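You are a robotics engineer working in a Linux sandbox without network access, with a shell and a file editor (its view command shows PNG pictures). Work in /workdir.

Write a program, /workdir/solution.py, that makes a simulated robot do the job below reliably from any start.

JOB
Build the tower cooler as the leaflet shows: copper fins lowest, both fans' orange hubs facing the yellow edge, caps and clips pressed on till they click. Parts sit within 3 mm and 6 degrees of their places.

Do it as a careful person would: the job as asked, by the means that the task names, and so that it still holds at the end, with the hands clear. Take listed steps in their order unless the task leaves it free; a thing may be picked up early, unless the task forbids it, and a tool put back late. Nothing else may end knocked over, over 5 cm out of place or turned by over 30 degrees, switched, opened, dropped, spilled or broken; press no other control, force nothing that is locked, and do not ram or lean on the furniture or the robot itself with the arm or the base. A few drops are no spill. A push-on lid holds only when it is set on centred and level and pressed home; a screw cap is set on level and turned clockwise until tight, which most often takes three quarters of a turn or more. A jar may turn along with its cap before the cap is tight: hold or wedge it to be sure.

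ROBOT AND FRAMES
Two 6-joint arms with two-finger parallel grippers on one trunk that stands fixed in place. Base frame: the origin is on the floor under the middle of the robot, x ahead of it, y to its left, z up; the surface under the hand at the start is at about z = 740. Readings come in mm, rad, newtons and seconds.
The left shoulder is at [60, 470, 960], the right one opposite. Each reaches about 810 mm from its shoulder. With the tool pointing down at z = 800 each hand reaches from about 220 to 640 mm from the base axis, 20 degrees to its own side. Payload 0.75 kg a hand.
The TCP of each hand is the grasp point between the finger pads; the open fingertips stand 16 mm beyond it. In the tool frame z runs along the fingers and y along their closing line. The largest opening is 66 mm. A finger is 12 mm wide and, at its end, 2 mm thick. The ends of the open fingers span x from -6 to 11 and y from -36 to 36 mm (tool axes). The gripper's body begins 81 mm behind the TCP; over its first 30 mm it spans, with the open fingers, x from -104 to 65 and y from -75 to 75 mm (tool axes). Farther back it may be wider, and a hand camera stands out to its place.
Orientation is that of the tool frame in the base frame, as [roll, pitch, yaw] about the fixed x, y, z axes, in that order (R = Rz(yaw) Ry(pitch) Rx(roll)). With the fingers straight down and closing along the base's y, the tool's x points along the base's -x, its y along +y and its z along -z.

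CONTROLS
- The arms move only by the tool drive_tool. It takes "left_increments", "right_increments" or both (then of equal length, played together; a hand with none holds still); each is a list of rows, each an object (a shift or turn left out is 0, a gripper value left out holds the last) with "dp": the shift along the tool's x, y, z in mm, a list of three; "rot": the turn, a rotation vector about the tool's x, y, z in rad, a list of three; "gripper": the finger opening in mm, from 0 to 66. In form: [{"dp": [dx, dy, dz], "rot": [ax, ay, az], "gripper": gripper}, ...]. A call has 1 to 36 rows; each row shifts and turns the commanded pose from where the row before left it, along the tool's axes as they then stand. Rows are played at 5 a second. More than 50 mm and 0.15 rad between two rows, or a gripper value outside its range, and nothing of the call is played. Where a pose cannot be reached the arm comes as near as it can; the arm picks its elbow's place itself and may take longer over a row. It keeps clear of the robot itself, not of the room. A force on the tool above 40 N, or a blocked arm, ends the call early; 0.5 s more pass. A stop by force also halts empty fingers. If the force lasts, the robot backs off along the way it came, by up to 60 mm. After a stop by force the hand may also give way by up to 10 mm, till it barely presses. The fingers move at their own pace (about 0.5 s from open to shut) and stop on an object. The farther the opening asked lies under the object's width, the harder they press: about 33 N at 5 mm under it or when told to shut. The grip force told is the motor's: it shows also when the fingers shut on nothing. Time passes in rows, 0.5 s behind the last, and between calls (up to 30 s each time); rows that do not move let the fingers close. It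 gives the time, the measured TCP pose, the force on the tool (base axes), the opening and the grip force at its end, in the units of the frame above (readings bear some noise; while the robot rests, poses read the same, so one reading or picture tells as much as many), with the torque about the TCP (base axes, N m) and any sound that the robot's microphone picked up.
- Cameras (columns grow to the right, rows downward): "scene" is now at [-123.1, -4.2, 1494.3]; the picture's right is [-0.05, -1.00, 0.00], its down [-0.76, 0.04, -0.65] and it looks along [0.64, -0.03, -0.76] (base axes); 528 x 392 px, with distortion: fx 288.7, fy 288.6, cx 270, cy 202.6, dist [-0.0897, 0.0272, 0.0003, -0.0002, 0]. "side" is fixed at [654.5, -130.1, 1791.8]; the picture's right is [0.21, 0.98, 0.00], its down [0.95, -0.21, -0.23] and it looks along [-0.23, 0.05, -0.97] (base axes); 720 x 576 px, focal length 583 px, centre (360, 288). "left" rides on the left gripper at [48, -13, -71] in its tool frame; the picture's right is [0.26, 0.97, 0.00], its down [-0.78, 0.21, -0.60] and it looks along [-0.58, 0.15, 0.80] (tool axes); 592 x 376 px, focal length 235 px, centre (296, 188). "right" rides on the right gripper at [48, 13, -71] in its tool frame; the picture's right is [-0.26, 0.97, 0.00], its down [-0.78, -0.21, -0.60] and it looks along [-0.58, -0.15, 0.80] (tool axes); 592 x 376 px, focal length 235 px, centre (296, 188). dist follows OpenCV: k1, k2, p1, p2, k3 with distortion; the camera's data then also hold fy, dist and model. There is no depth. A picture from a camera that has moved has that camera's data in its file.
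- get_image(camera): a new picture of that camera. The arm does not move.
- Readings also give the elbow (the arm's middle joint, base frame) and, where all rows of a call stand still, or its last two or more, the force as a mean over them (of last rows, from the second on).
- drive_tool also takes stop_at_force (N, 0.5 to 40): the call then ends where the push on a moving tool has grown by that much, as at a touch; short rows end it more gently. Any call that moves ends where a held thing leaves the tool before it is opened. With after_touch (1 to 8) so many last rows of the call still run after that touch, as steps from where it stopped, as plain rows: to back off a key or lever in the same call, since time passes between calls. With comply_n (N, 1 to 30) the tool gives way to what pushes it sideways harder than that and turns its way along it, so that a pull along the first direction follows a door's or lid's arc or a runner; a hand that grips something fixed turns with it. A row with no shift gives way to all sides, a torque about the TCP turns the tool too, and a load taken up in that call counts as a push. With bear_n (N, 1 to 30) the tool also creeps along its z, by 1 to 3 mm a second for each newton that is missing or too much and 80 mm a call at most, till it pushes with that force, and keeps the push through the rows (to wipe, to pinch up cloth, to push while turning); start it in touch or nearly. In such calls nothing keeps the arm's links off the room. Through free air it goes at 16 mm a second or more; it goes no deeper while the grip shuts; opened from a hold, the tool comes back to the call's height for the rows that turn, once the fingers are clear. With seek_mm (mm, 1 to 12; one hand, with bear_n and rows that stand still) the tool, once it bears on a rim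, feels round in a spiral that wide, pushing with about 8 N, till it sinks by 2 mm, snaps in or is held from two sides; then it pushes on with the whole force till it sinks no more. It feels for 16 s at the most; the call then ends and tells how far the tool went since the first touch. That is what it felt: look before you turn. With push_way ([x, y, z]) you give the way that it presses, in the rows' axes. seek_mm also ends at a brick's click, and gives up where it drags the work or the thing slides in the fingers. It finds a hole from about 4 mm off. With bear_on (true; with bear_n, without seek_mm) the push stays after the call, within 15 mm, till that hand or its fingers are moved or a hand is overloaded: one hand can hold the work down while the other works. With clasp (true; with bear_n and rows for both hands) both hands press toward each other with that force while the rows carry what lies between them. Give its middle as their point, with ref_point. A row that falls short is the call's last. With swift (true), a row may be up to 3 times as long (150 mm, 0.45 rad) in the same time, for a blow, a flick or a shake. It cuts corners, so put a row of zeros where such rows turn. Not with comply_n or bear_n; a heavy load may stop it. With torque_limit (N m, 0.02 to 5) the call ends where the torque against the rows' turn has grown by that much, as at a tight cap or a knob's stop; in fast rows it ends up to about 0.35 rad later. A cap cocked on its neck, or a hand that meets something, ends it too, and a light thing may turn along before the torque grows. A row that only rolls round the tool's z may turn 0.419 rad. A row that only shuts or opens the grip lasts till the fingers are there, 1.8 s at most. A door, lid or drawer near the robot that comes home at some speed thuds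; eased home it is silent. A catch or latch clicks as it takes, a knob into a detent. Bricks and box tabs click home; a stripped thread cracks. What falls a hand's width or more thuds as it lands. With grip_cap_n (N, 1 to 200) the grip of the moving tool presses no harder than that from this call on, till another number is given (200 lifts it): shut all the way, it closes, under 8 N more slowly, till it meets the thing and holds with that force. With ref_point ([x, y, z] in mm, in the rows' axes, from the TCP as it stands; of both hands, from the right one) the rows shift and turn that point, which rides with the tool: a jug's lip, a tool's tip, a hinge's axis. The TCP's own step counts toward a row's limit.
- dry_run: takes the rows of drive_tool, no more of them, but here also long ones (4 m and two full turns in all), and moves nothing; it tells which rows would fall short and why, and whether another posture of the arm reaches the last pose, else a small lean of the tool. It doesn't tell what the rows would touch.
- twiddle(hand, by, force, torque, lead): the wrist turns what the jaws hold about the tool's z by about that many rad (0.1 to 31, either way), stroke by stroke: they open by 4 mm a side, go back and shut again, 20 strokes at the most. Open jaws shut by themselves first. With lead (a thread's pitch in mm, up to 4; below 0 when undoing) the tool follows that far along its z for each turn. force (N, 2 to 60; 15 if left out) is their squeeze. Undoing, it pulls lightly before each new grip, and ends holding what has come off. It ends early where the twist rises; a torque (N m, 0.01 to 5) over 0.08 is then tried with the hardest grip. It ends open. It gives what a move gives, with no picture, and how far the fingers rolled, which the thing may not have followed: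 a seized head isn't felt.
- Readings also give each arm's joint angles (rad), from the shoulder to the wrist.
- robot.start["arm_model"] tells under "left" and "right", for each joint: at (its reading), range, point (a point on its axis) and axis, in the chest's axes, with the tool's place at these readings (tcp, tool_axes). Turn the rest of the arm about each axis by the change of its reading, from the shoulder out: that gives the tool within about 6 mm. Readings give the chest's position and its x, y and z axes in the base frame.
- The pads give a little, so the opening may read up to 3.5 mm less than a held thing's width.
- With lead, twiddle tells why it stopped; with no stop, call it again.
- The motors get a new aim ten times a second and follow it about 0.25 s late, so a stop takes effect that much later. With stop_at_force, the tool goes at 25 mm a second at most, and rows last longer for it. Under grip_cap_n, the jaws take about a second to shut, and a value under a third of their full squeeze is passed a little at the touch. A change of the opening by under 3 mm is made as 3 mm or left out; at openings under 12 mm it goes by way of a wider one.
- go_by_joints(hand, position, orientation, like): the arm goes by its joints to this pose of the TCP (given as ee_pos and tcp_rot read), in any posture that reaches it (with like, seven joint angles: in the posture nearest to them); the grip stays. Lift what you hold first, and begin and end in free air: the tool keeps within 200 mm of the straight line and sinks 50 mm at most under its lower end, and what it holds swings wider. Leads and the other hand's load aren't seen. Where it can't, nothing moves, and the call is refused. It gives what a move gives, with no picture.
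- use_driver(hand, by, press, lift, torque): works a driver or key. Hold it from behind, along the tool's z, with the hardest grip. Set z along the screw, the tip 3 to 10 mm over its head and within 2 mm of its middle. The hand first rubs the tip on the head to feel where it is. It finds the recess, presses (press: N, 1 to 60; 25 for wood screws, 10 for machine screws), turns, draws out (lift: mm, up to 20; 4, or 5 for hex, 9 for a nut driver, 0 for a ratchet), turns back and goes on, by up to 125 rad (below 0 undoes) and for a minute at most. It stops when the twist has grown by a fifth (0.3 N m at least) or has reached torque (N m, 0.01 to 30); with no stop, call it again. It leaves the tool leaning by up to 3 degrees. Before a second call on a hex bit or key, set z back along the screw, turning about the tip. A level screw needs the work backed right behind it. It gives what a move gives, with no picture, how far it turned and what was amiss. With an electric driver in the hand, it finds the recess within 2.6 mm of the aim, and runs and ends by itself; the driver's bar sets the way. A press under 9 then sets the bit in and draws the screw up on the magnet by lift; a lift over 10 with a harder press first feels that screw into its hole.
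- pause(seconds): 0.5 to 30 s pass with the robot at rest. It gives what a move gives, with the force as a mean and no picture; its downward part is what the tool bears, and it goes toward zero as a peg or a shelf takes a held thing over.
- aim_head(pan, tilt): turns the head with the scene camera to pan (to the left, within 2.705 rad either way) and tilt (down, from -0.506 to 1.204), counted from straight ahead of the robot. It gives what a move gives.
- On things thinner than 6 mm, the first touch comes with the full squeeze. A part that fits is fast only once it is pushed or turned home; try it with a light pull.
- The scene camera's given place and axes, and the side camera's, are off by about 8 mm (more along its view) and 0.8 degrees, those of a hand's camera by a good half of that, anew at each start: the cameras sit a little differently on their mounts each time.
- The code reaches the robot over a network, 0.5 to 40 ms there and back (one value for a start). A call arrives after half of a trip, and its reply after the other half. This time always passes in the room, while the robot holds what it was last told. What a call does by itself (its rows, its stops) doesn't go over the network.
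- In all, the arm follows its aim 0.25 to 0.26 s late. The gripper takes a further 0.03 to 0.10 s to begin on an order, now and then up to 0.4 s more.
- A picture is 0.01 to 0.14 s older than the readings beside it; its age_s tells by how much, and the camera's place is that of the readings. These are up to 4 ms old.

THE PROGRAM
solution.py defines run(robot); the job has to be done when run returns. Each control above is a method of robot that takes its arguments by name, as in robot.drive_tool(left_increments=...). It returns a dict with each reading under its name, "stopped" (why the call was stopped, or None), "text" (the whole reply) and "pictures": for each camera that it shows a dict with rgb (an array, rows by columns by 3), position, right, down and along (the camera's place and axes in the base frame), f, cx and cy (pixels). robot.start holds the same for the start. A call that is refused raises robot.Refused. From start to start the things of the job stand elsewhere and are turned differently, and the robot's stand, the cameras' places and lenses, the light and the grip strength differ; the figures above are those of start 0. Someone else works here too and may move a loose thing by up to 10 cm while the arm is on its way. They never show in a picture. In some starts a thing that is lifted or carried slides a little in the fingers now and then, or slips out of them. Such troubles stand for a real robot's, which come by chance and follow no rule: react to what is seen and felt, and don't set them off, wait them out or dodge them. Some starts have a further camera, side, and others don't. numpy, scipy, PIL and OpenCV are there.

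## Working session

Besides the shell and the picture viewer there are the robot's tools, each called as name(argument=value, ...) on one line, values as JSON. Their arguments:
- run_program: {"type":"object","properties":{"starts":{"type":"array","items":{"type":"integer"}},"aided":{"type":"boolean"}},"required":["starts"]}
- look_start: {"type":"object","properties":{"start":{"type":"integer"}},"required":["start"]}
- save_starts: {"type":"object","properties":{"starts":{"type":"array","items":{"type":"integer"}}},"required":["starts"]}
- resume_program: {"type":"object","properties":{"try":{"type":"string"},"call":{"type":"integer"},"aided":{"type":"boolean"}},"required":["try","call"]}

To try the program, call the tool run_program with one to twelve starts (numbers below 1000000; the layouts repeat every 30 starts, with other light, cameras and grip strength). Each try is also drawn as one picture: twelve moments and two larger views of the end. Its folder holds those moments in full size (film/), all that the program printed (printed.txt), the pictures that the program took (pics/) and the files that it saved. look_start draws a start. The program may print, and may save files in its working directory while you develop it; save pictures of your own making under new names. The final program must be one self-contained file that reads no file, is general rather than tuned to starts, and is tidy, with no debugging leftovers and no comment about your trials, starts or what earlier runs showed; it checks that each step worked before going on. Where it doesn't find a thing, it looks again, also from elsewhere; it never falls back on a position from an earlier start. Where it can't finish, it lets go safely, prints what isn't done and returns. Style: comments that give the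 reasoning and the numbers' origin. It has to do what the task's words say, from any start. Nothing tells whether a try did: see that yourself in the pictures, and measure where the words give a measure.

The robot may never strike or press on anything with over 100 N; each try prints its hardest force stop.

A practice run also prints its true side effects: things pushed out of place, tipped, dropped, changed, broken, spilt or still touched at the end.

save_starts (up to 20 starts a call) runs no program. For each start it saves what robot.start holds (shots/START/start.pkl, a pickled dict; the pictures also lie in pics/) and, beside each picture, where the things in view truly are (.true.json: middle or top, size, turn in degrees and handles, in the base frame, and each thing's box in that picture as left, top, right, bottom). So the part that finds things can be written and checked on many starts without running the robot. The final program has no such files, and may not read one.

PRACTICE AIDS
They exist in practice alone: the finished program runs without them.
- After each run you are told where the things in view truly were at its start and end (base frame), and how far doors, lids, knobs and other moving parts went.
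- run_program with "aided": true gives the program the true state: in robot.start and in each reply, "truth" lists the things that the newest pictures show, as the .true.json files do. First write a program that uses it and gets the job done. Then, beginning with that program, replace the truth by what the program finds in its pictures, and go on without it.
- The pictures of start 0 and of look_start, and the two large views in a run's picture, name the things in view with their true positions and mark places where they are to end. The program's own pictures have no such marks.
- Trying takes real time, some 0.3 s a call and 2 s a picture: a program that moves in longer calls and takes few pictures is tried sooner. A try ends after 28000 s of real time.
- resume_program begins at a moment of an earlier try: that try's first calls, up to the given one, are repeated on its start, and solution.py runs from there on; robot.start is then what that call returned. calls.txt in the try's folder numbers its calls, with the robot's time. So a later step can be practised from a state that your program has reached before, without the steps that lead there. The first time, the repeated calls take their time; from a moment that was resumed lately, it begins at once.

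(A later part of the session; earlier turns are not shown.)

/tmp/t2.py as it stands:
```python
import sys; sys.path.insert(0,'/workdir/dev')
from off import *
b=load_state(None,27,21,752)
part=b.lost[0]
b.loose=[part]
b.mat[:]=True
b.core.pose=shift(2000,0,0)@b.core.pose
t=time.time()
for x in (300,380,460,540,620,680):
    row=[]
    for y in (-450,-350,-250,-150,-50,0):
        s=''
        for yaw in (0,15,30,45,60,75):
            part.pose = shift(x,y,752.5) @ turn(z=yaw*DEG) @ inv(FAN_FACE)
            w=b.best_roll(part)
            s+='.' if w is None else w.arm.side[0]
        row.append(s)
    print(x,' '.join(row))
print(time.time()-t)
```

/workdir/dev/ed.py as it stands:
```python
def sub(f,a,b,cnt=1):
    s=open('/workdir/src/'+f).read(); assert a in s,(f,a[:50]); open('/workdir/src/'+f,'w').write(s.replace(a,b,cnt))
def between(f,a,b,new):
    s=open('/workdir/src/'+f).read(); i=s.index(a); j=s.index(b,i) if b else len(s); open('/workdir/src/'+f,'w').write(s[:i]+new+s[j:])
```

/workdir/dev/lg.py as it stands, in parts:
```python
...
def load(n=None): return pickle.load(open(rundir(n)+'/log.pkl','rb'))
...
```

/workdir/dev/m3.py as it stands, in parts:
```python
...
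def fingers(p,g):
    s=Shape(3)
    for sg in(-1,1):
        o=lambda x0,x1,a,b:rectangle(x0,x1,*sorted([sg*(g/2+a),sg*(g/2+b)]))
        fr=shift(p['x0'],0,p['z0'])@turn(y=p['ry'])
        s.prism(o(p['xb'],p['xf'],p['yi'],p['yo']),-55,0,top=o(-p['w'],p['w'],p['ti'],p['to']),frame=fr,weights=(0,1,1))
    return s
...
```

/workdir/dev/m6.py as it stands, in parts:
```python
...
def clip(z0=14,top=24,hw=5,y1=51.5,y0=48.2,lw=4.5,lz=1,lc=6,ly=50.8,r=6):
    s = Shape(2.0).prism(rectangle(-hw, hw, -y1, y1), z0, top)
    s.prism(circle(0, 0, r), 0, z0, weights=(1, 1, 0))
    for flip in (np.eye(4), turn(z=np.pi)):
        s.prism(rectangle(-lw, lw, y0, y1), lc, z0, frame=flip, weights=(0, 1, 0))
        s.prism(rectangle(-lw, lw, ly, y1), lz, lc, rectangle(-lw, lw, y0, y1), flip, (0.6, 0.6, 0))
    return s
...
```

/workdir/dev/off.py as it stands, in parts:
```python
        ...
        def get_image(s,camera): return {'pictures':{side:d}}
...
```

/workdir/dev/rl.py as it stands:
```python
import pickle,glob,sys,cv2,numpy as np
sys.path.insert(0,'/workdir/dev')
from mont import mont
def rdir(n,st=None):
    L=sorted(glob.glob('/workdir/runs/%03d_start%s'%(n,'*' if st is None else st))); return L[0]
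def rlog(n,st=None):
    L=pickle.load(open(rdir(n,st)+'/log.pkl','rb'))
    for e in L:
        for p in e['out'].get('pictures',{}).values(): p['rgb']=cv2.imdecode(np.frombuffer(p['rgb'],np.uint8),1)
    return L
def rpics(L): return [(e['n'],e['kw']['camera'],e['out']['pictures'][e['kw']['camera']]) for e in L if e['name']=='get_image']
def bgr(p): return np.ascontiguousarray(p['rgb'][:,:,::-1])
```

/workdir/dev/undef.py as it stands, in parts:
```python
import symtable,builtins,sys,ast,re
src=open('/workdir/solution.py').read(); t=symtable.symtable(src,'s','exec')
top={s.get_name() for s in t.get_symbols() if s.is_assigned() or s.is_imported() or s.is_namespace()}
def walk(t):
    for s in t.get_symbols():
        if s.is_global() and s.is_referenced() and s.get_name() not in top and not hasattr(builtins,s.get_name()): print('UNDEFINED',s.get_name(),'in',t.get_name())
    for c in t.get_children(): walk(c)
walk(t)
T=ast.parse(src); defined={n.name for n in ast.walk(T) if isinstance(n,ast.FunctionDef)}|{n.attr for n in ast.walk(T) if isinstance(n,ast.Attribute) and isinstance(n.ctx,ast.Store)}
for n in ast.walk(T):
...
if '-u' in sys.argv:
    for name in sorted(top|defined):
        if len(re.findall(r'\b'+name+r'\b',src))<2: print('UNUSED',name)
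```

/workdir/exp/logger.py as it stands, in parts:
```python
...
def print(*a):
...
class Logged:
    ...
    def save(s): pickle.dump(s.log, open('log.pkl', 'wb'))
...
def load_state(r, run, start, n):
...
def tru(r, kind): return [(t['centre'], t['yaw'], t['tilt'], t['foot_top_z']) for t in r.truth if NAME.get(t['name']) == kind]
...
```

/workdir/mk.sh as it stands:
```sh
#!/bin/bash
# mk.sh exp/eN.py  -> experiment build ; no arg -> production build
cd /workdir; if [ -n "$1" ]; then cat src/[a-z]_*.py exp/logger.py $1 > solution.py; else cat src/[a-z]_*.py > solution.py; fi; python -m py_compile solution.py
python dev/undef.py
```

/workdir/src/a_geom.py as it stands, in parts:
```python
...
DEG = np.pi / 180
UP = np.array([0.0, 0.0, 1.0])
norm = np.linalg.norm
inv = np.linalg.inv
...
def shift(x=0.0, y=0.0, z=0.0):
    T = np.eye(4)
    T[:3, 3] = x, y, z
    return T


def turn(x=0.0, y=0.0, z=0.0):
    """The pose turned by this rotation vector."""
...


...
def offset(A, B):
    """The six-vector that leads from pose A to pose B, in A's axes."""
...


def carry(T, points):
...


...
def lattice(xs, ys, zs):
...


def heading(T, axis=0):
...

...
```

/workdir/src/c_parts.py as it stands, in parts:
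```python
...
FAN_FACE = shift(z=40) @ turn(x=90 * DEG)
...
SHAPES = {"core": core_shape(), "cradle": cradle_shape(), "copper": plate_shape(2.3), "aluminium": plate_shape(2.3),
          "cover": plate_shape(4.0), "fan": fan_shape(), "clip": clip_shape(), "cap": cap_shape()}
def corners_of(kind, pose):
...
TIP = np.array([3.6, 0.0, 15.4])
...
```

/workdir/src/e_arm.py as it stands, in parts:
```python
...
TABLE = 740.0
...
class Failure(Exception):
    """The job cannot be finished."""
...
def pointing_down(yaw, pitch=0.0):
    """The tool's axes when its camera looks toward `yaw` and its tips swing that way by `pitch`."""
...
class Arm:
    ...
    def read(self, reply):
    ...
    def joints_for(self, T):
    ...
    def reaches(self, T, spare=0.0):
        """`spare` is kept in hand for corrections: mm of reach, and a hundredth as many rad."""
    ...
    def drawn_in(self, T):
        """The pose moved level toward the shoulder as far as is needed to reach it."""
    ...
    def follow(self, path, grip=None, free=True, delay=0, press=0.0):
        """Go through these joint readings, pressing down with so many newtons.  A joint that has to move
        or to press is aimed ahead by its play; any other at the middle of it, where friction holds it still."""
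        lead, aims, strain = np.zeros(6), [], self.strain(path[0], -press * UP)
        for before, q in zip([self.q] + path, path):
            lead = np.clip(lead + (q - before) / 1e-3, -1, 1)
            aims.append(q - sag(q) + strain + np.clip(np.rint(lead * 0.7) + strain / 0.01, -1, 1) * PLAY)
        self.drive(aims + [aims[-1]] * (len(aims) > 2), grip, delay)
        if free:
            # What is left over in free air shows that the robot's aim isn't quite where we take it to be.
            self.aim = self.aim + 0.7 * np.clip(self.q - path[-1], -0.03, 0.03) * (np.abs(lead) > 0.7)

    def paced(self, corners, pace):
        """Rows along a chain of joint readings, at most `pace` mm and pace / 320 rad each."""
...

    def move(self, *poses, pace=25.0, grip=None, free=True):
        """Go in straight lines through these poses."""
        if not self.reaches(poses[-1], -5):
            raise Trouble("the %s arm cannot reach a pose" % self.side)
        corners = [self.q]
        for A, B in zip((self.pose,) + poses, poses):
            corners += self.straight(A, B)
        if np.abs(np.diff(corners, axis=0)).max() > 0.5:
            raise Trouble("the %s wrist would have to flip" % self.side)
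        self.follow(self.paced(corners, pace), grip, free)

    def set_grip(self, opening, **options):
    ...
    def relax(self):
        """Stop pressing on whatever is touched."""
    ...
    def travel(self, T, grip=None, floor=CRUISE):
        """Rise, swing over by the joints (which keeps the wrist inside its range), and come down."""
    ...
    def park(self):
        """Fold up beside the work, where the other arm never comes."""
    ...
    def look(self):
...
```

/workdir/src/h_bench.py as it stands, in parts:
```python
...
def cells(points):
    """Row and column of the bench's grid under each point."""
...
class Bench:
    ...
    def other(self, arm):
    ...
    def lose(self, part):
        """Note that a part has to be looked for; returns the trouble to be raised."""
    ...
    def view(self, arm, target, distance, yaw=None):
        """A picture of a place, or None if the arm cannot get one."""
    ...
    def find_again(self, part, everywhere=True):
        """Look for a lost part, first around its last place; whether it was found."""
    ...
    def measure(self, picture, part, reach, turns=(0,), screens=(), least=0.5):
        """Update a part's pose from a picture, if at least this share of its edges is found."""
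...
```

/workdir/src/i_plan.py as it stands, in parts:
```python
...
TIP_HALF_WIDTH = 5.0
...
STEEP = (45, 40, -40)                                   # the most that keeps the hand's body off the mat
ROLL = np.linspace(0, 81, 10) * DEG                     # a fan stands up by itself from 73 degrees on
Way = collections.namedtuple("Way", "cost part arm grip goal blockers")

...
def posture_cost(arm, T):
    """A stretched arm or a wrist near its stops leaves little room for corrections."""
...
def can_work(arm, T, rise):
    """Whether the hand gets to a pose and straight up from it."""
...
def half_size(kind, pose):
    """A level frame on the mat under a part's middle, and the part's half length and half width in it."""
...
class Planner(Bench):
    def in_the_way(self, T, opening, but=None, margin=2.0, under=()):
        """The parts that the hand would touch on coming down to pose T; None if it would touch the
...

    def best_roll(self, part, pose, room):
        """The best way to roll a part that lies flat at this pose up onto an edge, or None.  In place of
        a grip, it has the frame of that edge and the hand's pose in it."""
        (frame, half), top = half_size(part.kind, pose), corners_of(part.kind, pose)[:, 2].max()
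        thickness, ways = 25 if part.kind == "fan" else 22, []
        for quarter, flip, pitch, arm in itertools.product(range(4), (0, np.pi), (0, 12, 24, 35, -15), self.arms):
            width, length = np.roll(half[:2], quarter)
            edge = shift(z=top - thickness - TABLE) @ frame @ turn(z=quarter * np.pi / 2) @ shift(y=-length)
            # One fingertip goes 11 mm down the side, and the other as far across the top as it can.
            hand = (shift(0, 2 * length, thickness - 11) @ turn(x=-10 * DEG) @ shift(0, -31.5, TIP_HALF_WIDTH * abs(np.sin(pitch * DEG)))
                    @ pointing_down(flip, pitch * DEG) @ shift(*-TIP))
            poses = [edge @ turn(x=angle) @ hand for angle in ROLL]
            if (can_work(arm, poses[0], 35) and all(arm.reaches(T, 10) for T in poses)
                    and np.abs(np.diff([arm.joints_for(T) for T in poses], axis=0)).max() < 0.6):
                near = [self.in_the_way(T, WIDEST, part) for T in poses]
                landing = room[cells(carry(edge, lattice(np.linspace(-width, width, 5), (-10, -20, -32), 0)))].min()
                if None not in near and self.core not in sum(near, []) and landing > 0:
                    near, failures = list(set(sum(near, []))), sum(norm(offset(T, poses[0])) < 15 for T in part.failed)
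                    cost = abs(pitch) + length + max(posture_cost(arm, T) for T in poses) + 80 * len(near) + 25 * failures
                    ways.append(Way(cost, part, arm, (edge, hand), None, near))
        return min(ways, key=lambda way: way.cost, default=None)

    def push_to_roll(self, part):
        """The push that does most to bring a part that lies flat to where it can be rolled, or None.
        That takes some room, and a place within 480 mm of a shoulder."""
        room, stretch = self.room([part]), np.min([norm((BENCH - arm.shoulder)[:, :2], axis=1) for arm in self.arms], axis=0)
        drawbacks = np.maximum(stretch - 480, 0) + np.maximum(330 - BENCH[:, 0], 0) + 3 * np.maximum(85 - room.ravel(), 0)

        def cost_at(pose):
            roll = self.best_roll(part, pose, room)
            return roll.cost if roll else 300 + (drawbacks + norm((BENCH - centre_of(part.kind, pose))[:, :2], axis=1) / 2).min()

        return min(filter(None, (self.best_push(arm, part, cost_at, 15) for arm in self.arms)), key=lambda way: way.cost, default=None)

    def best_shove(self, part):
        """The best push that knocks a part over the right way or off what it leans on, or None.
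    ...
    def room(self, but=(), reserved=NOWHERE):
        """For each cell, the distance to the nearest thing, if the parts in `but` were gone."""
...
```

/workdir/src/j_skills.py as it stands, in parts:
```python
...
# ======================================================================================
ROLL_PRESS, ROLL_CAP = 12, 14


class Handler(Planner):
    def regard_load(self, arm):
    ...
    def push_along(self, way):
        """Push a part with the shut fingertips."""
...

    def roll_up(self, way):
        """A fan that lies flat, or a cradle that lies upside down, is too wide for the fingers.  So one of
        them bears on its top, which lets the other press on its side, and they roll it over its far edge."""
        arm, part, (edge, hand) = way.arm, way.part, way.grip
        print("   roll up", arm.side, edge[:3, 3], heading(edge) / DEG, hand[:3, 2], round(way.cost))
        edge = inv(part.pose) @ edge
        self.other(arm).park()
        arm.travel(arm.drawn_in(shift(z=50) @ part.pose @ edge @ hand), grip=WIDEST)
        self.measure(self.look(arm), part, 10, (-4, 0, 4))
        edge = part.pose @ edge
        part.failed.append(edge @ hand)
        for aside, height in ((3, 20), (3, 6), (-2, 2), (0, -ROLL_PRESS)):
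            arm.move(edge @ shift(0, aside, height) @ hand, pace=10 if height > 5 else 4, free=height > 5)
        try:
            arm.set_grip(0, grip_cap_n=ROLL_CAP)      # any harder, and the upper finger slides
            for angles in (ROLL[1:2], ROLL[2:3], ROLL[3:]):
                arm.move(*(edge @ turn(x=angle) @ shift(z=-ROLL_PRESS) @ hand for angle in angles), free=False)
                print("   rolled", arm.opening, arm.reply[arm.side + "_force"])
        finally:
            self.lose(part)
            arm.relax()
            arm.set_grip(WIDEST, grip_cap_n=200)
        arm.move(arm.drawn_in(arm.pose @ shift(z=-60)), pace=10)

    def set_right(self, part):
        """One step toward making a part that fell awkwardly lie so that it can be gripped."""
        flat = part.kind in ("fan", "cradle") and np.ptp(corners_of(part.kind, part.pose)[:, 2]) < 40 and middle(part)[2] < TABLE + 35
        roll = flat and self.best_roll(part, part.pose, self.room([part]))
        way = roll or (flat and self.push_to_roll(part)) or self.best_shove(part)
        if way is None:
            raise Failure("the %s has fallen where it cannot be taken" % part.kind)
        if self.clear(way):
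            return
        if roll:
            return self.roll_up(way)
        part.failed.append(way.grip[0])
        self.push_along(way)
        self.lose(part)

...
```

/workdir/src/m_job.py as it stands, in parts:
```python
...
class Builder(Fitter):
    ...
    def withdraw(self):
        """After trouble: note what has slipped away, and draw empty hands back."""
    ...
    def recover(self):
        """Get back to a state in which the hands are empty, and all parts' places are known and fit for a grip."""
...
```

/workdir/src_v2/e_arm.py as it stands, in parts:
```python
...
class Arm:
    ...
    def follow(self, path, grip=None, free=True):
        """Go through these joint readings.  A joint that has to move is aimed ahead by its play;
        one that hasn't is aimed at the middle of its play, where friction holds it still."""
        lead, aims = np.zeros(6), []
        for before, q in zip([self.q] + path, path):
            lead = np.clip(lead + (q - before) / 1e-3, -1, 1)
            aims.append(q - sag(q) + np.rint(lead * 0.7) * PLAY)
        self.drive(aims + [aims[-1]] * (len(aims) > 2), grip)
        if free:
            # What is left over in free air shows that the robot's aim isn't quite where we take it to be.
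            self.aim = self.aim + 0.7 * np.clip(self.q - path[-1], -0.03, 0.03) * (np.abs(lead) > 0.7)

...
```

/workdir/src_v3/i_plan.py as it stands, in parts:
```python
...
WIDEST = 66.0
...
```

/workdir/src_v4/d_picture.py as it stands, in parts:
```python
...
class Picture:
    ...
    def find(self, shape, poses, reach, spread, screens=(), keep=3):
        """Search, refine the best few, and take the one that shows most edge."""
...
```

```bash
cd /workdir; cat > exp/e67.py <<'E'
def run(robot):
    r = Logged(robot); b = load_state(r, 27, 21, 752); a = b.arms[1]
    def fan():
        r.get_image(camera='right'); return [(t['centre'], t['yaw']) for t in r.truth if t['name']=='cooler fan' and t['centre'][2]<800][0]
    pose = shift(548,-252,752.5) @ turn(y=0) @ inv(FAN_FACE)
    def refit(pose):
        c = carry(pose, FAN_FACE[:3,3]); pic = b.view(a, c, 230)
        f = pic.find(SHAPES['fan'], [shift(*c[:2], 752.5) @ turn(z=k*DEG) @ inv(FAN_FACE) for k in range(-45,45,6)], 50, np.diag(np.array([10,1.5,10,.004,.1,.004])**-2.), [])
        return f.pose
    try:
      for w, depth, press, cap, last in CASES:
        name = '%d %d %d %d' % (w, depth, press, cap); sgn = 1
        pose = refit(pose); C = pose @ FAN_FACE; c = C[:3,3]; yaw = heading(pose)
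        E = shift(*c*(1,1,0) + TABLE*UP) @ turn(z=yaw) @ shift(y=-40*sgn)
        al = np.arcsin(depth/w)
        def tool(th, press=0, up=0, back=0):
            return shift(z=up-press) @ E @ shift(y=sgn*back) @ turn(x=sgn*th*DEG) @ shift(0, 80*sgn, 25-depth) @ turn(x=-(al+max(th-55,0)*DEG)*sgn) @ shift(y=-w/2*sgn) @ pointing_down(0, 0*DEG) @ shift(*-TIP)
        a.travel(tool(0, up=35, back=3), grip=66); a.move(tool(0, up=6, back=3)); a.move(tool(0, up=2, back=-2), pace=4, free=False); a.move(tool(0, press), pace=4, free=False)
        a.set_grip(0, grip_cap_n=cap)
        out = [(round(a.opening), fan()[0][2])]
        done = []
        for lo, hi in ((0, 9), (9, 18), (18, 36), (36, 55)):
            poses = [tool(th, press) for th in np.linspace(lo, hi, 4)[1:]]
            try: a.move(*poses, pace=25, free=False)
            except Trouble as t: print(t)
            f = fan(); out.append((round(a.opening), round(f[0][2] - TABLE - 40*np.sin(hi*DEG) - 12.5*np.cos(hi*DEG)), round(f[0][1]-c[1]+40-40*np.cos(hi*DEG)+12.5*np.sin(hi*DEG)))); done += poses
            if hi > 10 and f[0][2] < 754: break
        print(name, out)
        if f[0][2] > 754 and last:
            a.set_grip(a.opening, grip_cap_n=200); print(a.opening, fan())
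            for hi in (65, 75, 85):
                a.move(tool(hi, press), pace=8, free=False); print(hi, a.opening, fan())
        elif f[0][2] > 754: a.move(*done[::-1][1:], tool(0, 0), pace=25, free=False)
        a.relax(); a.set_grip(min(66, w+8), grip_cap_n=200); a.move(shift(z=10) @ a.pose, a.pose @ shift(z=-40), pace=10)
        if fan()[0][2] > 770: break
    except Exception: print(traceback.format_exc())
    r.save()
CASES = ((63, 11, 12, 14, 0), (63, 11, 18, 14, 0), (63, 11, 14, 8, 0), (63, 8, 18, 10, 0), (63, 11, 24, 10, 0), (63, 11, 24, 20, 0), (63, 11, 18, 12, 1))
E
./mk.sh exp/e67.py
```

```text
(no output)
```

resume_program(try="runs/027_start21", call=752, aided=true)

```text
start 21: the program ran to its end; ended at 1346 s after 150 calls; force stops 0; side effects: none; picture: runs/037_start21/film.png
truly, at the start (base frame, mm): cooler core middle [512.0, 26.0, 796.0], turned -74.0 degrees; fan cradle middle [462.0, -128.0, 751.0], turned 4.0 degrees; copper fin pack middle [508.0, 200.0, 759.0], turned -103.0 degrees; copper fin pack middle [605.0, 289.0, 759.0], turned -103.0 degrees; aluminium fin pack middle [459.0, 322.0, 759.0], turned -103.0 degrees; aluminium fin pack middle [581.0, 184.0, 759.0], turned -103.0 degrees; aluminium fin pack middle [435.0, 217.0, 759.0], turned -103.0 degrees; aluminium fin pack middle [532.0, 306.0, 759.0], turned -103.0 degrees; top cover middle [595.0, -173.0, 744.0], turned -8.0 degrees; cooler fan middle [603.0, -257.0, 780.0], turned 41.0 degrees; cooler fan middle [701.0, -300.0, 780.0], turned -156.0 degrees; pipe cap middle [409.0, -49.0, 746.0], turned -126.0 degrees; pipe cap middle [313.0, -107.0, 746.0], turned -12.0 degrees; pipe cap middle [631.0, -120.0, 746.0], turned 91.0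 degrees; pipe cap middle [534.0, -276.0, 746.0], turned -143.0 degrees; fan clip middle [597.0, -387.0, 746.0], turned -165.0 degrees
truly, at the end (base frame, mm): cooler core middle [339.0, -3.0, 796.0], turned -7.0 degrees; fan cradle middle [339.0, -3.0, 779.0], turned -7.0 degrees; copper fin pack middle [339.0, -3.0, 788.0], turned -7.0 degrees; copper fin pack middle [339.0, -3.0, 797.0], turned -7.0 degrees; aluminium fin pack middle [339.0, -3.0, 814.0], turned -8.0 degrees; aluminium fin pack middle [339.0, -3.0, 830.0], turned -7.0 degrees; aluminium fin pack middle [339.0, -3.0, 805.0], turned -7.0 degrees; aluminium fin pack middle [339.0, -3.0, 822.0], turned -7.0 degrees; top cover middle [338.0, -3.0, 839.0], turned -7.0 degrees; cooler fan middle [334.0, -39.0, 817.0], turned -7.0 degrees; cooler fan middle [577.0, -336.0, 752.0], turned -76.0 degrees; pipe cap middle [320.0, -13.0, 850.0], turned -167.0 degrees; pipe cap middle [323.0, 11.0, 850.0], turned 12.0 degrees; pipe cap middle [357.0, 7.0, 850.0], turned 119.0 degrees; pipe cap middle [354.0, -17.0, 850.0], turned -103.0 degrees; fan clip middle [614.0, -437.0, 746.0], turned 100.0 degrees
769 63 11 12 14 [(64, 752.0), (59, -2, 8), (56, -1, 9), (54, -2, 9), (53, -1, 9)]
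790 63 11 18 14 [(64, 752.0), (62, -2, 10), (62, -2, 10), (60, -1, 10), (58, -1, 11)]
811 63 11 14 8 [(65, 752.0), (64, -3, 9), (64, -3, 11), (63, -3, 11), (63, -1, 13)]
832 63 8 18 10 [(64, 752.0), (64, -3, 9), (64, -2, 10), (64, -2, 11), (63, -1, 14)]
849 63 11 24 10 [(66, 752.0), (64, -7, 12), (49, -12, 15)]
869 63 11 24 20 [(65, 752.0), (65, 0, 8), (65, 0, 9), (65, 0, 9), (62, 0, 13)]
890 63 11 18 12 [(66, 752.0), (65, -3, 10), (64, -2, 11), (64, -2, 11), (63, -1, 15)]
892 63.2 ([583.0, -357.0, 779.0], -79.0)
894 65 61.4 ([583.0, -357.0, 779.0], -78.0)
896 75 61.6 ([582.0, -361.0, 781.0], -75.0)
898 85 62.3 ([584.0, -367.0, 783.0], -74.0)
```

```bash
cd /workdir; python - <<'E'
exec(open('/workdir/dev/ed.py').read())
between('i_plan.py','    def best_roll(self, part, pose, room):','    def push_to_roll','''    def best_roll(self, part, pose, room):
        """The best way to roll a part that lies flat at this pose up onto an edge, or None.  In place of
        a grip, it has the frame of that edge and the hand's poses in it."""
        (frame, half), top = half_size(part.kind, pose), corners_of(part.kind, pose)[:, 2].max()
        thickness, ways = 25 if part.kind == "fan" else 22, []
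        for quarter, flip, pitch, arm in itertools.product(range(4), (0, np.pi), (0, 12, 24, 35, -15), self.arms):
            width, length = np.roll(half[:2], quarter)
            edge = shift(z=top - thickness - TABLE) @ frame @ turn(z=quarter * np.pi / 2) @ shift(y=-length)
            # One fingertip goes 11 mm down the side, and the other as far across the top as it can.
            hand = shift(0, -31.5, TIP_HALF_WIDTH * abs(np.sin(pitch * DEG))) @ pointing_down(flip, pitch * DEG) @ shift(*-TIP)
            hands = [turn(x=angle) @ shift(0, 2 * length, thickness - 11) @ turn(x=-10 * DEG - max(angle - ROLL[-1], 0)) @ hand
                     for angle in (*ROLL, *TIP_UP)]
            poses = [edge @ T for T in hands]
            if (can_work(arm, poses[0], 35) and all(arm.reaches(T, 10) for T in poses)
                    and np.abs(np.diff([arm.joints_for(T) for T in poses], axis=0)).max() < 0.6):
                near = [self.in_the_way(T, WIDEST, part) for T in poses]
                landing = room[cells(carry(edge, lattice(np.linspace(-width, width, 5), (-10, -20, -32), 0)))].min()
                if None not in near and self.core not in sum(near, []) and landing > 0:
                    near, failures = list(set(sum(near, []))), sum(norm(offset(T, poses[0])) < 15 for T in part.failed)
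                    cost = abs(pitch) + length + max(posture_cost(arm, T) for T in poses) + 80 * len(near) + 25 * failures
                    ways.append(Way(cost, part, arm, (edge, hands), None, near))
        return min(ways, key=lambda way: way.cost, default=None)

''')
sub('i_plan.py','''ROLL = np.linspace(0, 81, 10) * DEG                     # a fan stands up by itself from 73 degrees on
''','''ROLL = np.arange(0, 64, 9) * DEG                        # so far the hand turns with a part that it rolls up,
TIP_UP = np.array([73, 83, 93]) * DEG                   # and then it only draws the part's top along
''')
between('j_skills.py','    def roll_up(self, way):','    def set_right','''    def roll_up(self, way):
        """A fan that lies flat, or a cradle that lies upside down, is too wide for the fingers.  So one of them
        bears on its top, which lets the other press on its side, and they roll it over its far edge.  Neither
        slides if the two forces are about equal: 15 N, for which the hand is aimed 19 mm too low."""
        arm, part, (edge, hands) = way.arm, way.part, way.grip
        print("   roll up", arm.side, edge[:3, 3], heading(edge) / DEG, hands[0][:3, 2], round(way.cost))
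        edge = inv(part.pose) @ edge
        self.other(arm).park()
        arm.travel(arm.drawn_in(shift(z=50) @ part.pose @ edge @ hands[0]), grip=WIDEST)
        self.measure(self.look(arm), part, 10, (-4, 0, 4))
        edge = part.pose @ edge
        part.failed.append(edge @ hands[0])
        for aside, height in ((3, 20), (3, 6), (-2, 2), (0, -19)):
            arm.move(edge @ shift(0, aside, height) @ hands[0], pace=10 if height > 5 else 4, free=height > 5)
        try:
            arm.set_grip(0, grip_cap_n=15)
            for stage in (hands[1:2], hands[2:3], hands[3:len(ROLL)]):
                arm.move(*(edge @ shift(z=-19) @ T for T in stage), free=False)
                print("   rolled", arm.opening, arm.reply[arm.side + "_force"])
            arm.set_grip(arm.opening, grip_cap_n=200)
            arm.move(*(edge @ shift(z=-12) @ T for T in hands[len(ROLL):]), pace=6, free=False)
            print("   tipped", offset(edge @ hands[-1], arm.pose)[:3])
        finally:
            self.lose(part)
            arm.relax()
            arm.set_grip(WIDEST, grip_cap_n=200)
        arm.move(shift(z=8) @ arm.pose, arm.drawn_in(shift(z=8) @ arm.pose @ shift(z=-50)), pace=10)

''')
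sub('j_skills.py','''ROLL_PRESS, ROLL_CAP = 12, 14


''','')
E
sed -n 1,10p src/j_skills.py; python /tmp/t2.py
cat > exp/e68.py <<'E'
def run(robot):
    r = Logged(robot); b = load_state(r, 27, 21, 752)
    try:
        for k in range(5):
            fan = b.lost[0]
            try: b.recover()
            except Trouble as t: print(t); continue
            print('up', fan.pose[:3,3], [t for t in tru(r, 'fan') if t[0][2] < 800])
            way = b.best_shove(fan); b.push_along(way); b.lose(fan)
    except Exception: print(traceback.format_exc())
    r.save()
E
./mk.sh exp/e68.py
```

```text
# ======================================================================================
# Handling: taking a part, setting it down, and getting it into a hand that can put it on.
# ======================================================================================
class Handler(Planner):
    def regard_load(self, arm):
        """Measure how the part sits in the fingers.  They centre it and square it up along their closing
        line, but it may have slid between them or swung about that line; that is believed only on good evidence."""
        kind, picture, tool = arm.load.kind, self.look(arm), arm.poseTraceback (most recent call last):
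  File "/tmp/t2.py", line 15, in <module>
    w=b.best_roll(part)
TypeError: Planner.best_roll() missing 2 required positional arguments: 'pose' and 'room'
```

resume_program(try="runs/027_start21", call=752, aided=true)

```text
start 21: the program ran to its end; ended at 1722 s after 313 calls; force stops 0; side effects: none; picture: runs/038_start21/film.png
truly, at the start (base frame, mm): cooler core middle [512.0, 26.0, 796.0], turned -74.0 degrees; fan cradle middle [462.0, -128.0, 751.0], turned 4.0 degrees; copper fin pack middle [508.0, 200.0, 759.0], turned -103.0 degrees; copper fin pack middle [605.0, 289.0, 759.0], turned -103.0 degrees; aluminium fin pack middle [459.0, 322.0, 759.0], turned -103.0 degrees; aluminium fin pack middle [581.0, 184.0, 759.0], turned -103.0 degrees; aluminium fin pack middle [435.0, 217.0, 759.0], turned -103.0 degrees; aluminium fin pack middle [532.0, 306.0, 759.0], turned -103.0 degrees; top cover middle [595.0, -173.0, 744.0], turned -8.0 degrees; cooler fan middle [603.0, -257.0, 780.0], turned 41.0 degrees; cooler fan middle [701.0, -300.0, 780.0], turned -156.0 degrees; pipe cap middle [409.0, -49.0, 746.0], turned -126.0 degrees; pipe cap middle [313.0, -107.0, 746.0], turned -12.0 degrees; pipe cap middle [631.0, -120.0, 746.0], turned 91.0 degrees; pipe cap middle [534.0, -276.0, 746.0], turned -143.0 degrees; fan clip middle [597.0, -387.0, 746.0], turned -165.0 degrees
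truly, at the end (base frame, mm): cooler core middle [339.0, -3.0, 796.0], turned -7.0 degrees; fan cradle middle [339.0, -3.0, 779.0], turned -7.0 degrees; copper fin pack middle [339.0, -3.0, 788.0], turned -7.0 degrees; copper fin pack middle [339.0, -3.0, 797.0], turned -7.0 degrees; aluminium fin pack middle [339.0, -3.0, 814.0], turned -8.0 degrees; aluminium fin pack middle [339.0, -3.0, 830.0], turned -7.0 degrees; aluminium fin pack middle [339.0, -3.0, 805.0], turned -7.0 degrees; aluminium fin pack middle [339.0, -3.0, 822.0], turned -7.0 degrees; top cover middle [338.0, -3.0, 839.0], turned -7.0 degrees; cooler fan middle [334.0, -39.0, 817.0], turned -7.0 degrees; cooler fan middle [618.0, -259.0, 752.0], turned -76.0 degrees; pipe cap middle [320.0, -13.0, 850.0], turned -167.0 degrees; pipe cap middle [323.0, 11.0, 850.0], turned 12.0 degrees; pipe cap middle [357.0, 7.0, 850.0], turned 119.0 degrees; pipe cap middle [354.0, -17.0, 850.0], turned -103.0 degrees; fan clip middle [597.0, -387.0, 746.0], turned -165.0 degrees
1065 Traceback (most recent call last):
  File "solution.py", line 2628, in run
    try: b.recover()
         ~~~~~~~~~^^
  File "solution.py", line 2529, in recover
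    raise Failure("a %s has fallen and cannot be set right" % awkward[0].kind)
<run_path>.Failure: a fan has fallen and cannot be set right
```

```bash
cd /workdir; cut -c1-200 runs/038_start21/debug.txt | head -50; cat dev/rel.py | head -20; sed -i 's/w=b.best_roll(part)/w=b.best_roll(part,part.pose,b.room([part]))/' /tmp/t2.py; python /tmp/t2.py
```

```text
 759    examine fan [ 548.29 -259.1   747.11] 91 [(0.82, 1), (0.92, 727), (0.9, 25)] 1.39
 765    examine fan [ 545.71 -259.06  750.49] 90 [(0.84, 3), (0.91, 1), (0.93, 0)] 1.37
 765    roll up right [ 544.96 -299.05  740.  ] -1.076966064083277 [ 0.   -0.17 -0.98] 45
 767    measure fan 0.86 279 [ 0.09 -1.6   0.11  0.08 -0.03 -0.16] [1.   0.74]
 773    rolled 57.0 [0.2, 0.5, 14.0]
 774    rolled 34.0 [0.4, -0.2, 7.4]
 775    rolled 0.0 [-2.6, 0.6, 1.7]
 777    tipped [-0.57 -9.45  9.2 ]
 786    examine fan [ 550.86 -259.42  751.42] 90 [(0.79, 13), (0.9, 27), (0.93, 3)] 1.39
 786    roll up right [ 550.13 -299.4   740.  ] -1.1020304905092222 [ 0.   -0.17 -0.98] 70
 788    measure fan 0.86 279 [ 0.06 -1.46  0.08 -0.1   0.19 -0.01] [1.   0.61]
 794    rolled 53.8 [2.0, 2.2, 12.0]
 795    rolled 15.0 [0.8, -0.8, 2.5]
 796    rolled 0.0 [-2.2, -0.3, 1.2]
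 798    tipped [ 0.09 -9.24  9.3 ]
 807    examine fan [ 554.55 -257.49  750.38] 90 [(0.9, 1), (0.89, 0), (0.92, 1)] 1.37
 807    roll up right [ 554.33 -297.49  740.  ] -0.3120115223148194 [ 0.   -0.17 -0.98] 95
 809    measure fan 0.91 279 [ 0.2  -1.86  0.09 -0.4   0.05 -0.08] [1.  0.6]
 815    rolled 45.3 [2.0, 2.2, 10.9]
 816    rolled 13.6 [3.0, 1.9, 6.6]
 817    rolled 0.0 [-3.2, 0.3, 1.3]
 819    tipped [ 0.47 -9.65  9.04]
 828    examine fan [ 559.19 -256.34  750.19] 90 [(0.88, 1), (0.9, 0), (0.92, 1)] 1.37
 828    roll up right [ 559.13 -296.34  740.  ] -0.08740837001000802 [ 0.   -0.17 -0.98] 120
 830    measure fan 0.88 279 [ 0.13 -2.03 -0.09 -0.28  0.08 -0.02] [1.   0.58]
 836    rolled 38.2 [2.5, 2.3, 7.3]
 837    rolled 0.0 [5.2, 1.3, 3.6]
 838    rolled 0.0 [-3.1, 1.0, 1.0]
 840    tipped [-2.12 -7.15  9.  ]
 849    examine fan [ 562.94 -258.42  750.33] 90 [(0.88, 1), (0.89, 1), (0.94, 1)] 1.37
 849    roll up right [ 563.26 -298.42  740.  ] 0.4630938792285024 [ 0.   -0.17 -0.98] 119
 851    measure fan 0.89 279 [ 0.38 -2.06  0.04 -0.3   0.01 -0.07] [1.   0.57]
 857    rolled 55.4 [-0.2, 0.0, 13.0]
 858    rolled 50.8 [0.7, 2.4, 12.5]
 859    rolled 0.0 [-2.2, -0.2, 0.2]
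 861    tipped [ 0.08 -9.65  8.52]
 870    examine fan [ 568.16 -263.    749.83] 90 [(0.88, 1), (0.88, 0), (0.93, 1)] 1.37
 870    roll up right [ 569.83 -302.96  740.  ] 2.395041219209515 [ 0.   -0.17 -0.98] 119
 872    measure fan 0.87 279 [ 0.26 -2.18 -0.19 -0.41  0.13 -0.04] [1.   0.56]
 878    rolled 34.0 [3.2, 3.7, 9.9]
 879    rolled 0.0 [4.2, 2.6, 2.9]
 880    rolled 0.0 [-3.2, -0.5, 1.5]
 882    tipped [-0.35 -9.19  8.48]
 891    examine fan [ 571.83 -268.4   749.9 ] 90 [(0.88, 1), (0.88, 0), (0.94, 1)] 1.37
 891    roll up right [ 574.13 -308.33  740.  ] 3.2932780098517758 [ 0.   -0.17 -0.98] 94
 893    measure fan 0.9 279 [ 0.59 -2.04 -0.16 -0.4   0.01  0.01] [1.   0.56]
 899    rolled 54.7 [1.7, 2.0, 11.3]
 900    rolled 22.3 [-0.2, -0.2, 5.4]
 901    rolled 0.0 [-3.7, 0.4, 1.6]
 903    tipped [ 0.38 -9.7   8.62]
"""rel.py run st kind from to : true pose of nearest part of kind relative to the core, per call"""
import sys; sys.path.insert(0,'/workdir/dev')
from rl import *
n,st,name,a,b=int(sys.argv[1]),int(sys.argv[2]),sys.argv[3],int(sys.argv[4]),int(sys.argv[5])
L=pickle.load(open(rdir(n,st)+'/log.pkl','rb')); core=None
for e in L:
    T=e['out'].get('truth') or []
    core=next((t for t in T if t['name']=='cooler core'),core)
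    if not a<=e['n']<=b or e['name']=='get_image' or core is None: continue
    c,s=np.cos(np.radians(core['yaw'])),np.sin(np.radians(core['yaw'])); out=[]
    h='left' if 'left_increments' in e['kw'] else 'right'
    for t in T:
        d=np.array(t['centre'])-core['centre']
        if name in t['name'] and np.hypot(*d[:2])<60: out.append('(%.1f %.1f z%.1f yaw %.1f tilt %.1f foot %.1f)'%(c*d[0]+s*d[1],-s*d[0]+c*d[1],t['centre'][2]-740,(t['yaw']-core['yaw']+90)%180-90,t['tilt'],t['foot_top_z'][0]-740))
    print(e['n'],h[0],'F',e['out'][h+'_force'],*out)
300 rrrrrr rrrrrr rrrrrr rrrrrr rrrrrr rrllll
380 rrrrrr rrrrrr rrrrrr rrrrrr rrrrr. .rrlll
460 rrrrrr rrrrrr rrrrrr rrrrrr .rrrr. .rrlll
540 rrrrrr rrrrrr rrrrrr rrrrrr ..rrr. ..r.r.
620 rrrrrr rrrrrr rrrr.. .r.r.. ...... ......
680 rrr.rr rrr..r rrr... ...... ...... ......
10.119824886322021
```

```bash
cd /workdir; cat > /tmp/t4.py <<'E'
import pickle,sys,numpy as np
np.set_printoptions(precision=2,suppress=True,linewidth=200)
for run,a,b in ((37,770,790),(38,766,777)):
    L=pickle.load(open('/workdir/runs/%03d_start21/log.pkl'%run,'rb'))
    for e in L:
        if a<=e['n']<=b and e['name']!='get_image':
            o=e['out']; f=[t for t in o.get('truth',[]) if t['name']=='cooler fan' and t['centre'][2]<800]
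            print(e['n'],len(e['kw'].get('right_increments',[])),o['right_ee_pos'],o['right_tcp_rot'],o['right_force'],o['right_gripper_width'],o['right_grasp_force'],f and (f[0]['centre'],f[0]['yaw']), e['kw'].get('grip_cap_n',''))
E
python /tmp/t4.py | cut -c1-200
```

```text
770 16 [549.3, -235.6, 778.1] [-3.025, -0.02, -3.128] [-2.8, 0.6, 6.7] 28.8 9.1 ([549.0, -263.0, 752.0], -90.0) 
771 2 [548.8, -232.2, 779.1] [-3.028, -0.017, -3.124] [1.6, 1.2, 3.3] 18.4 4.0 ([549.0, -265.0, 752.0], -90.0) 
772 4 [548.4, -231.9, 779.2] [-3.028, -0.019, -3.124] [-0.4, -0.1, -0.7] 65.5 0.1 ([549.0, -265.0, 752.0], -90.0) 200
773 8 [547.5, -225.7, 814.3] [-3.025, -0.028, -3.121] [1.2, 0.1, -1.5] 65.5 0.1 ([549.0, -265.0, 752.0], -90.0) 
775 9 [548.5, -249.7, 901.2] [3.08, 0.007, -2.693] [5.6, 2.3, -0.4] 0.0 26.1 ([549.0, -265.0, 752.0], -90.0) 
777 9 [552.3, -251.0, 813.3] [-3.028, -0.012, -3.117] [0.5, -0.3, 1.3] 66.0 0.1 ([549.0, -265.0, 752.0], -90.0) 
778 5 [549.8, -252.4, 780.9] [-3.018, -0.027, -3.128] [-2.3, -1.7, 0.9] 66.0 0.1 ([549.0, -265.0, 752.0], -90.0) 
779 5 [550.1, -255.8, 775.1] [-3.023, -0.027, -3.129] [5.3, 2.8, -2.1] 66.0 0.0 ([549.0, -265.0, 752.0], -90.0) 
780 8 [552.5, -255.0, 773.5] [-3.016, -0.018, -3.142] [-14.0, -4.4, 19.9] 66.0 0.1 ([550.0, -265.0, 752.0], -90.0) 
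781 4 [555.2, -253.9, 773.8] [-3.016, -0.005, -3.135] [-6.4, -3.6, 17.5] 64.4 11.7 ([553.0, -264.0, 752.0], -90.0) 14
783 6 [557.2, -258.1, 783.2] [3.105, 0.014, -3.131] [-0.2, 0.9, 11.0] 61.6 13.1 ([554.0, -265.0, 757.0], -90.0) 
785 6 [559.1, -265.4, 791.7] [2.948, 0.025, -3.138] [-0.8, 0.5, 12.7] 61.6 12.8 ([554.0, -268.0, 762.0], -90.0) 
787 7 [563.5, -284.2, 804.9] [2.628, 0.054, 3.129] [0.4, 0.1, 11.9] 59.8 12.4 ([555.0, -277.0, 773.0], -90.0) 
789 8 [568.4, -308.0, 811.3] [2.293, 0.072, 3.108] [-2.8, -1.3, 17.0] 58.4 11.4 ([556.0, -289.0, 779.0], -90.0) 
766 9 [550.9, -240.9, 826.4] [-3.026, -0.023, -3.128] [0.5, -0.5, 1.5] 65.8 0.0 ([548.0, -252.0, 752.0], -90.0) 
768 7 [549.4, -240.3, 792.7] [-3.018, -0.023, -3.131] [-0.6, -1.2, 0.9] 65.8 0.0 ([548.0, -252.0, 752.0], -90.0) 
769 5 [549.3, -238.6, 779.7] [-3.021, -0.021, -3.14] [-2.9, -1.9, 1.9] 65.8 0.1 ([548.0, -252.0, 752.0], -90.0) 
770 5 [548.7, -242.3, 774.8] [-3.021, -0.025, -3.133] [4.7, 3.1, -0.5] 65.8 0.0 ([548.0, -252.0, 752.0], -90.0) 
771 9 [550.7, -241.5, 773.5] [-3.012, -0.014, -3.14] [-13.0, -5.6, 22.7] 66.0 0.0 ([549.0, -252.0, 752.0], -90.0) 
772 4 [553.7, -240.7, 773.5] [-3.013, 0.0, -3.138] [-8.6, -2.1, 20.8] 65.1 15.9 ([552.0, -250.0, 752.0], -90.0) 15
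773 6 [555.7, -243.0, 783.5] [3.1, 0.023, -3.136] [0.2, 0.5, 14.0] 57.0 15.3 ([553.0, -252.0, 756.0], -91.0) 
774 5 [557.3, -252.0, 786.5] [2.938, 0.028, 3.14] [0.4, -0.2, 7.4] 34.0 0.1 ([553.0, -253.0, 752.0], -90.0) 
775 13 [560.6, -305.9, 788.9] [2.183, 0.056, 3.1] [-2.6, 0.6, 1.7] 0.0 25.9 ([553.0, -252.0, 752.0], -90.0) 
776 4 [560.8, -306.0, 788.9] [2.183, 0.056, 3.1] [-2.6, -0.5, 1.4] 0.0 25.7 ([553.0, -252.0, 752.0], -90.0) 200
777 11 [559.8, -346.8, 796.9] [2.183, 0.063, 3.107] [-3.6, 0.9, 1.8] 0.0 25.5 ([553.0, -252.0, 752.0], -90.0) 
```

```bash
cd /workdir; grep -n "press=" src/*.py | cut -c1-200; python - <<'E'
exec(open('/workdir/dev/ed.py').read())
sub('e_arm.py','''        lead, aims, strain = np.zeros(6), [], self.strain(path[0], -press * UP)
        for before, q in zip([self.q] + path, path):
            lead = np.clip(lead + (q - before) / 1e-3, -1, 1)
''','''        lead, aims = np.zeros(6), []
        for before, q in zip([self.q] + path, path):
            lead, strain = np.clip(lead + (q - before) / 1e-3, -1, 1), self.strain(q, -press * UP)
''')
sub('e_arm.py','def move(self, *poses, pace=25.0, grip=None, free=True):','def move(self, *poses, pace=25.0, grip=None, free=True, press=0.0):')
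sub('e_arm.py','self.follow(self.paced(corners, pace), grip, free)','self.follow(self.paced(corners, pace), grip, free and not press, press=press)')
sub('i_plan.py','goes 11 mm down the side','goes 8 mm down the side')
sub('i_plan.py','thickness - 11) @ turn(x=-10 * DEG - max','thickness - 8) @ turn(x=-7.3 * DEG - max')
between('j_skills.py','        for aside, height in ((3, 20), (3, 6), (-2, 2), (0, -19)):','        finally:','''        for aside, height in ((3, 20), (3, 6), (-2, 2), (0, -3)):
            arm.move(edge @ shift(0, aside, height) @ hands[0], pace=10 if height > 5 else 4, free=height > 5)
        try:
            arm.move(arm.pose, press=PRESS_)
            arm.set_grip(0, grip_cap_n=CAP_)
            print("   rolled", arm.opening, arm.reply[arm.side + "_force"], arm.reply[arm.side + "_grasp_force"])
            for stage in (hands[1:2], hands[2:3], hands[3:len(ROLL)]):
                arm.move(*(edge @ T for T in stage), press=PRESS_)
                print("   rolled", arm.opening, arm.reply[arm.side + "_force"], arm.reply[arm.side + "_grasp_force"], (arm.pose - edge @ stage[-1])[:3, 3])
            arm.set_grip(arm.opening, grip_cap_n=200)
            arm.move(*(edge @ T for T in hands[len(ROLL):]), pace=6, press=8)
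            print("   tipped", (arm.pose - edge @ hands[-1])[:3, 3])
''')
E
cat > exp/e68.py <<'E'
def run(robot):
    global PRESS_, CAP_
    r = Logged(robot); b = load_state(r, 27, 21, 752); fan = b.lost[0]
    try:
        for PRESS_, CAP_ in ((16, 11), (16, 11), (20, 11), (13, 11), (10, 11), (24, 11), (24, 16), (12, 8)):
            for k in range(5):
                b.withdraw(); b.lost = []
                if not b.find_again(fan): raise Failure('lost')
                if not fan.awkward:
                    print('up', fan.pose[:3,3].round(), [t[0] for t in tru(r, 'fan') if t[0][2] < 800])
                    b.push_along(b.best_shove(fan)); b.lose(fan); continue
                fan.failed = []; roll = b.best_roll(fan, fan.pose, b.room([fan]))
                try: b.set_right(fan)
                except Trouble as t: print(t)
                if fan in b.loose: b.lose(fan)
                if roll and not roll.blockers: print('rolled', PRESS_, CAP_); break
    except Exception: print(traceback.format_exc())
    r.save()
E
./mk.sh exp/e68.py
```

```text
src/e_arm.py:165:    def follow(self, path, grip=None, free=True, delay=0, press=0.0):
src/l_fitting.py:78:        arm.follow([arm.joints_for(shift(*place) @ T) for place in places], free=False, press=force)
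UNDEFINED PRESS_ in roll_up
UNDEFINED CAP_ in roll_up
UNDEFINED PRESS_ in run
UNDEFINED CAP_ in run
```

resume_program(try="runs/027_start21", call=752, aided=true)

```text
start 21: the program ran to its end; ended at 1782 s after 391 calls; force stops 2, the hardest at 47 N; side effects: cool fan1 is still touched; picture: runs/039_start21/film.png
truly, at the start (base frame, mm): cooler core middle [512.0, 26.0, 796.0], turned -74.0 degrees; fan cradle middle [462.0, -128.0, 751.0], turned 4.0 degrees; copper fin pack middle [508.0, 200.0, 759.0], turned -103.0 degrees; copper fin pack middle [605.0, 289.0, 759.0], turned -103.0 degrees; aluminium fin pack middle [459.0, 322.0, 759.0], turned -103.0 degrees; aluminium fin pack middle [581.0, 184.0, 759.0], turned -103.0 degrees; aluminium fin pack middle [435.0, 217.0, 759.0], turned -103.0 degrees; aluminium fin pack middle [532.0, 306.0, 759.0], turned -103.0 degrees; top cover middle [595.0, -173.0, 744.0], turned -8.0 degrees; cooler fan middle [603.0, -257.0, 780.0], turned 41.0 degrees; cooler fan middle [701.0, -300.0, 780.0], turned -156.0 degrees; pipe cap middle [409.0, -49.0, 746.0], turned -126.0 degrees; pipe cap middle [313.0, -107.0, 746.0], turned -12.0 degrees; pipe cap middle [631.0, -120.0, 746.0], turned 91.0 degrees; pipe cap middle [534.0, -276.0, 746.0], turned -143.0 degrees; fan clip middle [597.0, -387.0, 746.0], turned -165.0 degrees
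truly, at the end (base frame, mm): cooler core middle [339.0, -3.0, 796.0], turned -7.0 degrees; fan cradle middle [339.0, -3.0, 779.0], turned -7.0 degrees; copper fin pack middle [339.0, -3.0, 788.0], turned -7.0 degrees; copper fin pack middle [339.0, -3.0, 797.0], turned -7.0 degrees; aluminium fin pack middle [339.0, -3.0, 814.0], turned -8.0 degrees; aluminium fin pack middle [339.0, -3.0, 830.0], turned -7.0 degrees; aluminium fin pack middle [339.0, -3.0, 805.0], turned -7.0 degrees; aluminium fin pack middle [339.0, -3.0, 822.0], turned -7.0 degrees; top cover middle [338.0, -3.0, 839.0], turned -7.0 degrees; cooler fan middle [334.0, -39.0, 817.0], turned -7.0 degrees; cooler fan middle [294.0, -514.0, 923.0], turned -93.0 degrees; pipe cap middle [320.0, -13.0, 850.0], turned -167.0 degrees; pipe cap middle [323.0, 11.0, 850.0], turned 12.0 degrees; pipe cap middle [357.0, 7.0, 850.0], turned 119.0 degrees; pipe cap middle [354.0, -17.0, 850.0], turned -103.0 degrees; fan clip middle [597.0, -388.0, 746.0], turned -165.0 degrees
779 the right arm fell short
779 rolled 16 11
791 the right arm stopped in row 6 (right hand): the force on the tool passed its limit at 41 
791 rolled 16 11
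814 rolled 20 11
835 the right arm fell short
835 rolled 13 11
857 the right arm stopped in row 1 (right hand): the force on the tool passed its limit at 47 
857 rolled 10 11
1143 Traceback (most recent call last):
  File "solution.py", line 2632, in run
    if not b.find_again(fan): raise Failure('lost')
                              ^^^^^^^^^^^^^^^^^^^^^
<run_path>.Failure: lost
```

```bash
cd /workdir; grep -v "examine\|measure" runs/039_start21/debug.txt | cut -c1-150 | head -90
```

```text
 765    roll up right [ 544.9  -299.08  740.  ] -1.0600598723799197 [ 0.   -0.13 -0.99] 45
 773    rolled 65.5 [5.3, 2.8, 17.8] 10.4
 774    rolled 65.3 [2.1, 1.9, 21.2] 8.4 [-2.27 -0.9  -0.72]
 775    rolled 65.3 [2.1, 0.4, 21.3] 8.9 [-2.03 -0.9  -0.35]
 776    rolled 65.1 [0.6, -0.8, 19.5] 9.7 [-1.8  -1.7  -0.72]
 779 the right arm fell short
 779 rolled 16 11
 786    roll up right [ 542.24 -297.55  740.  ] 1.4951194536604993 [ 0.   -0.13 -0.99] 45
 791 the right arm stopped in row 6 (right hand): the force on the tool passed its limit at 41 N (the readings are from after the stop)
 791 rolled 16 11
 798    roll up right [ 557.45 -288.54  740.  ] 0.8605256055917452 [ 0.   -0.13 -0.99] 45
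 806    rolled 63.7 [0.5, 0.3, 20.8] 8.8
 807    rolled 54.3 [3.7, 2.4, 21.1] 0.1 [-1.74 -1.49 -1.88]
 808    rolled 26.5 [3.0, -1.8, 19.6] 0.2 [ -1.05 -10.26  -6.77]
 809    rolled 0.0 [-0.4, 1.1, 3.7] 17.2 [-16.59   0.37 -25.59]
 811    tipped [-10.47   0.93 -18.35]
 814 rolled 20 11
 821    roll up right [ 554.65 -290.16  740.  ] 0.8537571206898037 [ 0.   -0.13 -0.99] 45
 829    rolled 65.1 [3.6, 2.7, 17.5] 9.2
 830    rolled 64.6 [0.8, 0.8, 17.7] 9.6 [-2.02 -0.01 -0.83]
 831    rolled 64.6 [0.9, 0.9, 18.2] 9.2 [-1.85  0.18 -0.9 ]
 832    rolled 64.4 [-0.9, -0.8, 16.0] 9.8 [-1.41 -0.47 -0.57]
 835 the right arm fell short
 835 rolled 13 11
 842    roll up right [ 555.23 -289.42  740.  ] 0.7721793442598973 [ 0.   -0.13 -0.99] 45
 850    rolled 0.0 [4.9, 8.5, 22.3] 17.1
 851    rolled 0.0 [3.8, 8.4, 22.5] 17.8 [-6.51 26.24 -2.58]
 852    rolled 0.0 [7.8, 10.1, 15.3] 17.3 [-8.01 27.95 -8.87]
 853    rolled 0.0 [-0.2, 2.4, 6.9] 18.1 [-12.14   2.92 -26.  ]
 855    tipped [-13.7    2.98 -26.18]
 857 the right arm stopped in row 1 (right hand): the force on the tool passed its limit at 47 N (the readings are from after the stop)
 857 rolled 10 11
1143 Traceback (most recent call last):
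  File "solution.py", line 2632, in run
    if not b.find_again(fan): raise Failure('lost')
                              ^^^^^^^^^^^^^^^^^^^^^
<run_path>.Failure: lost
```

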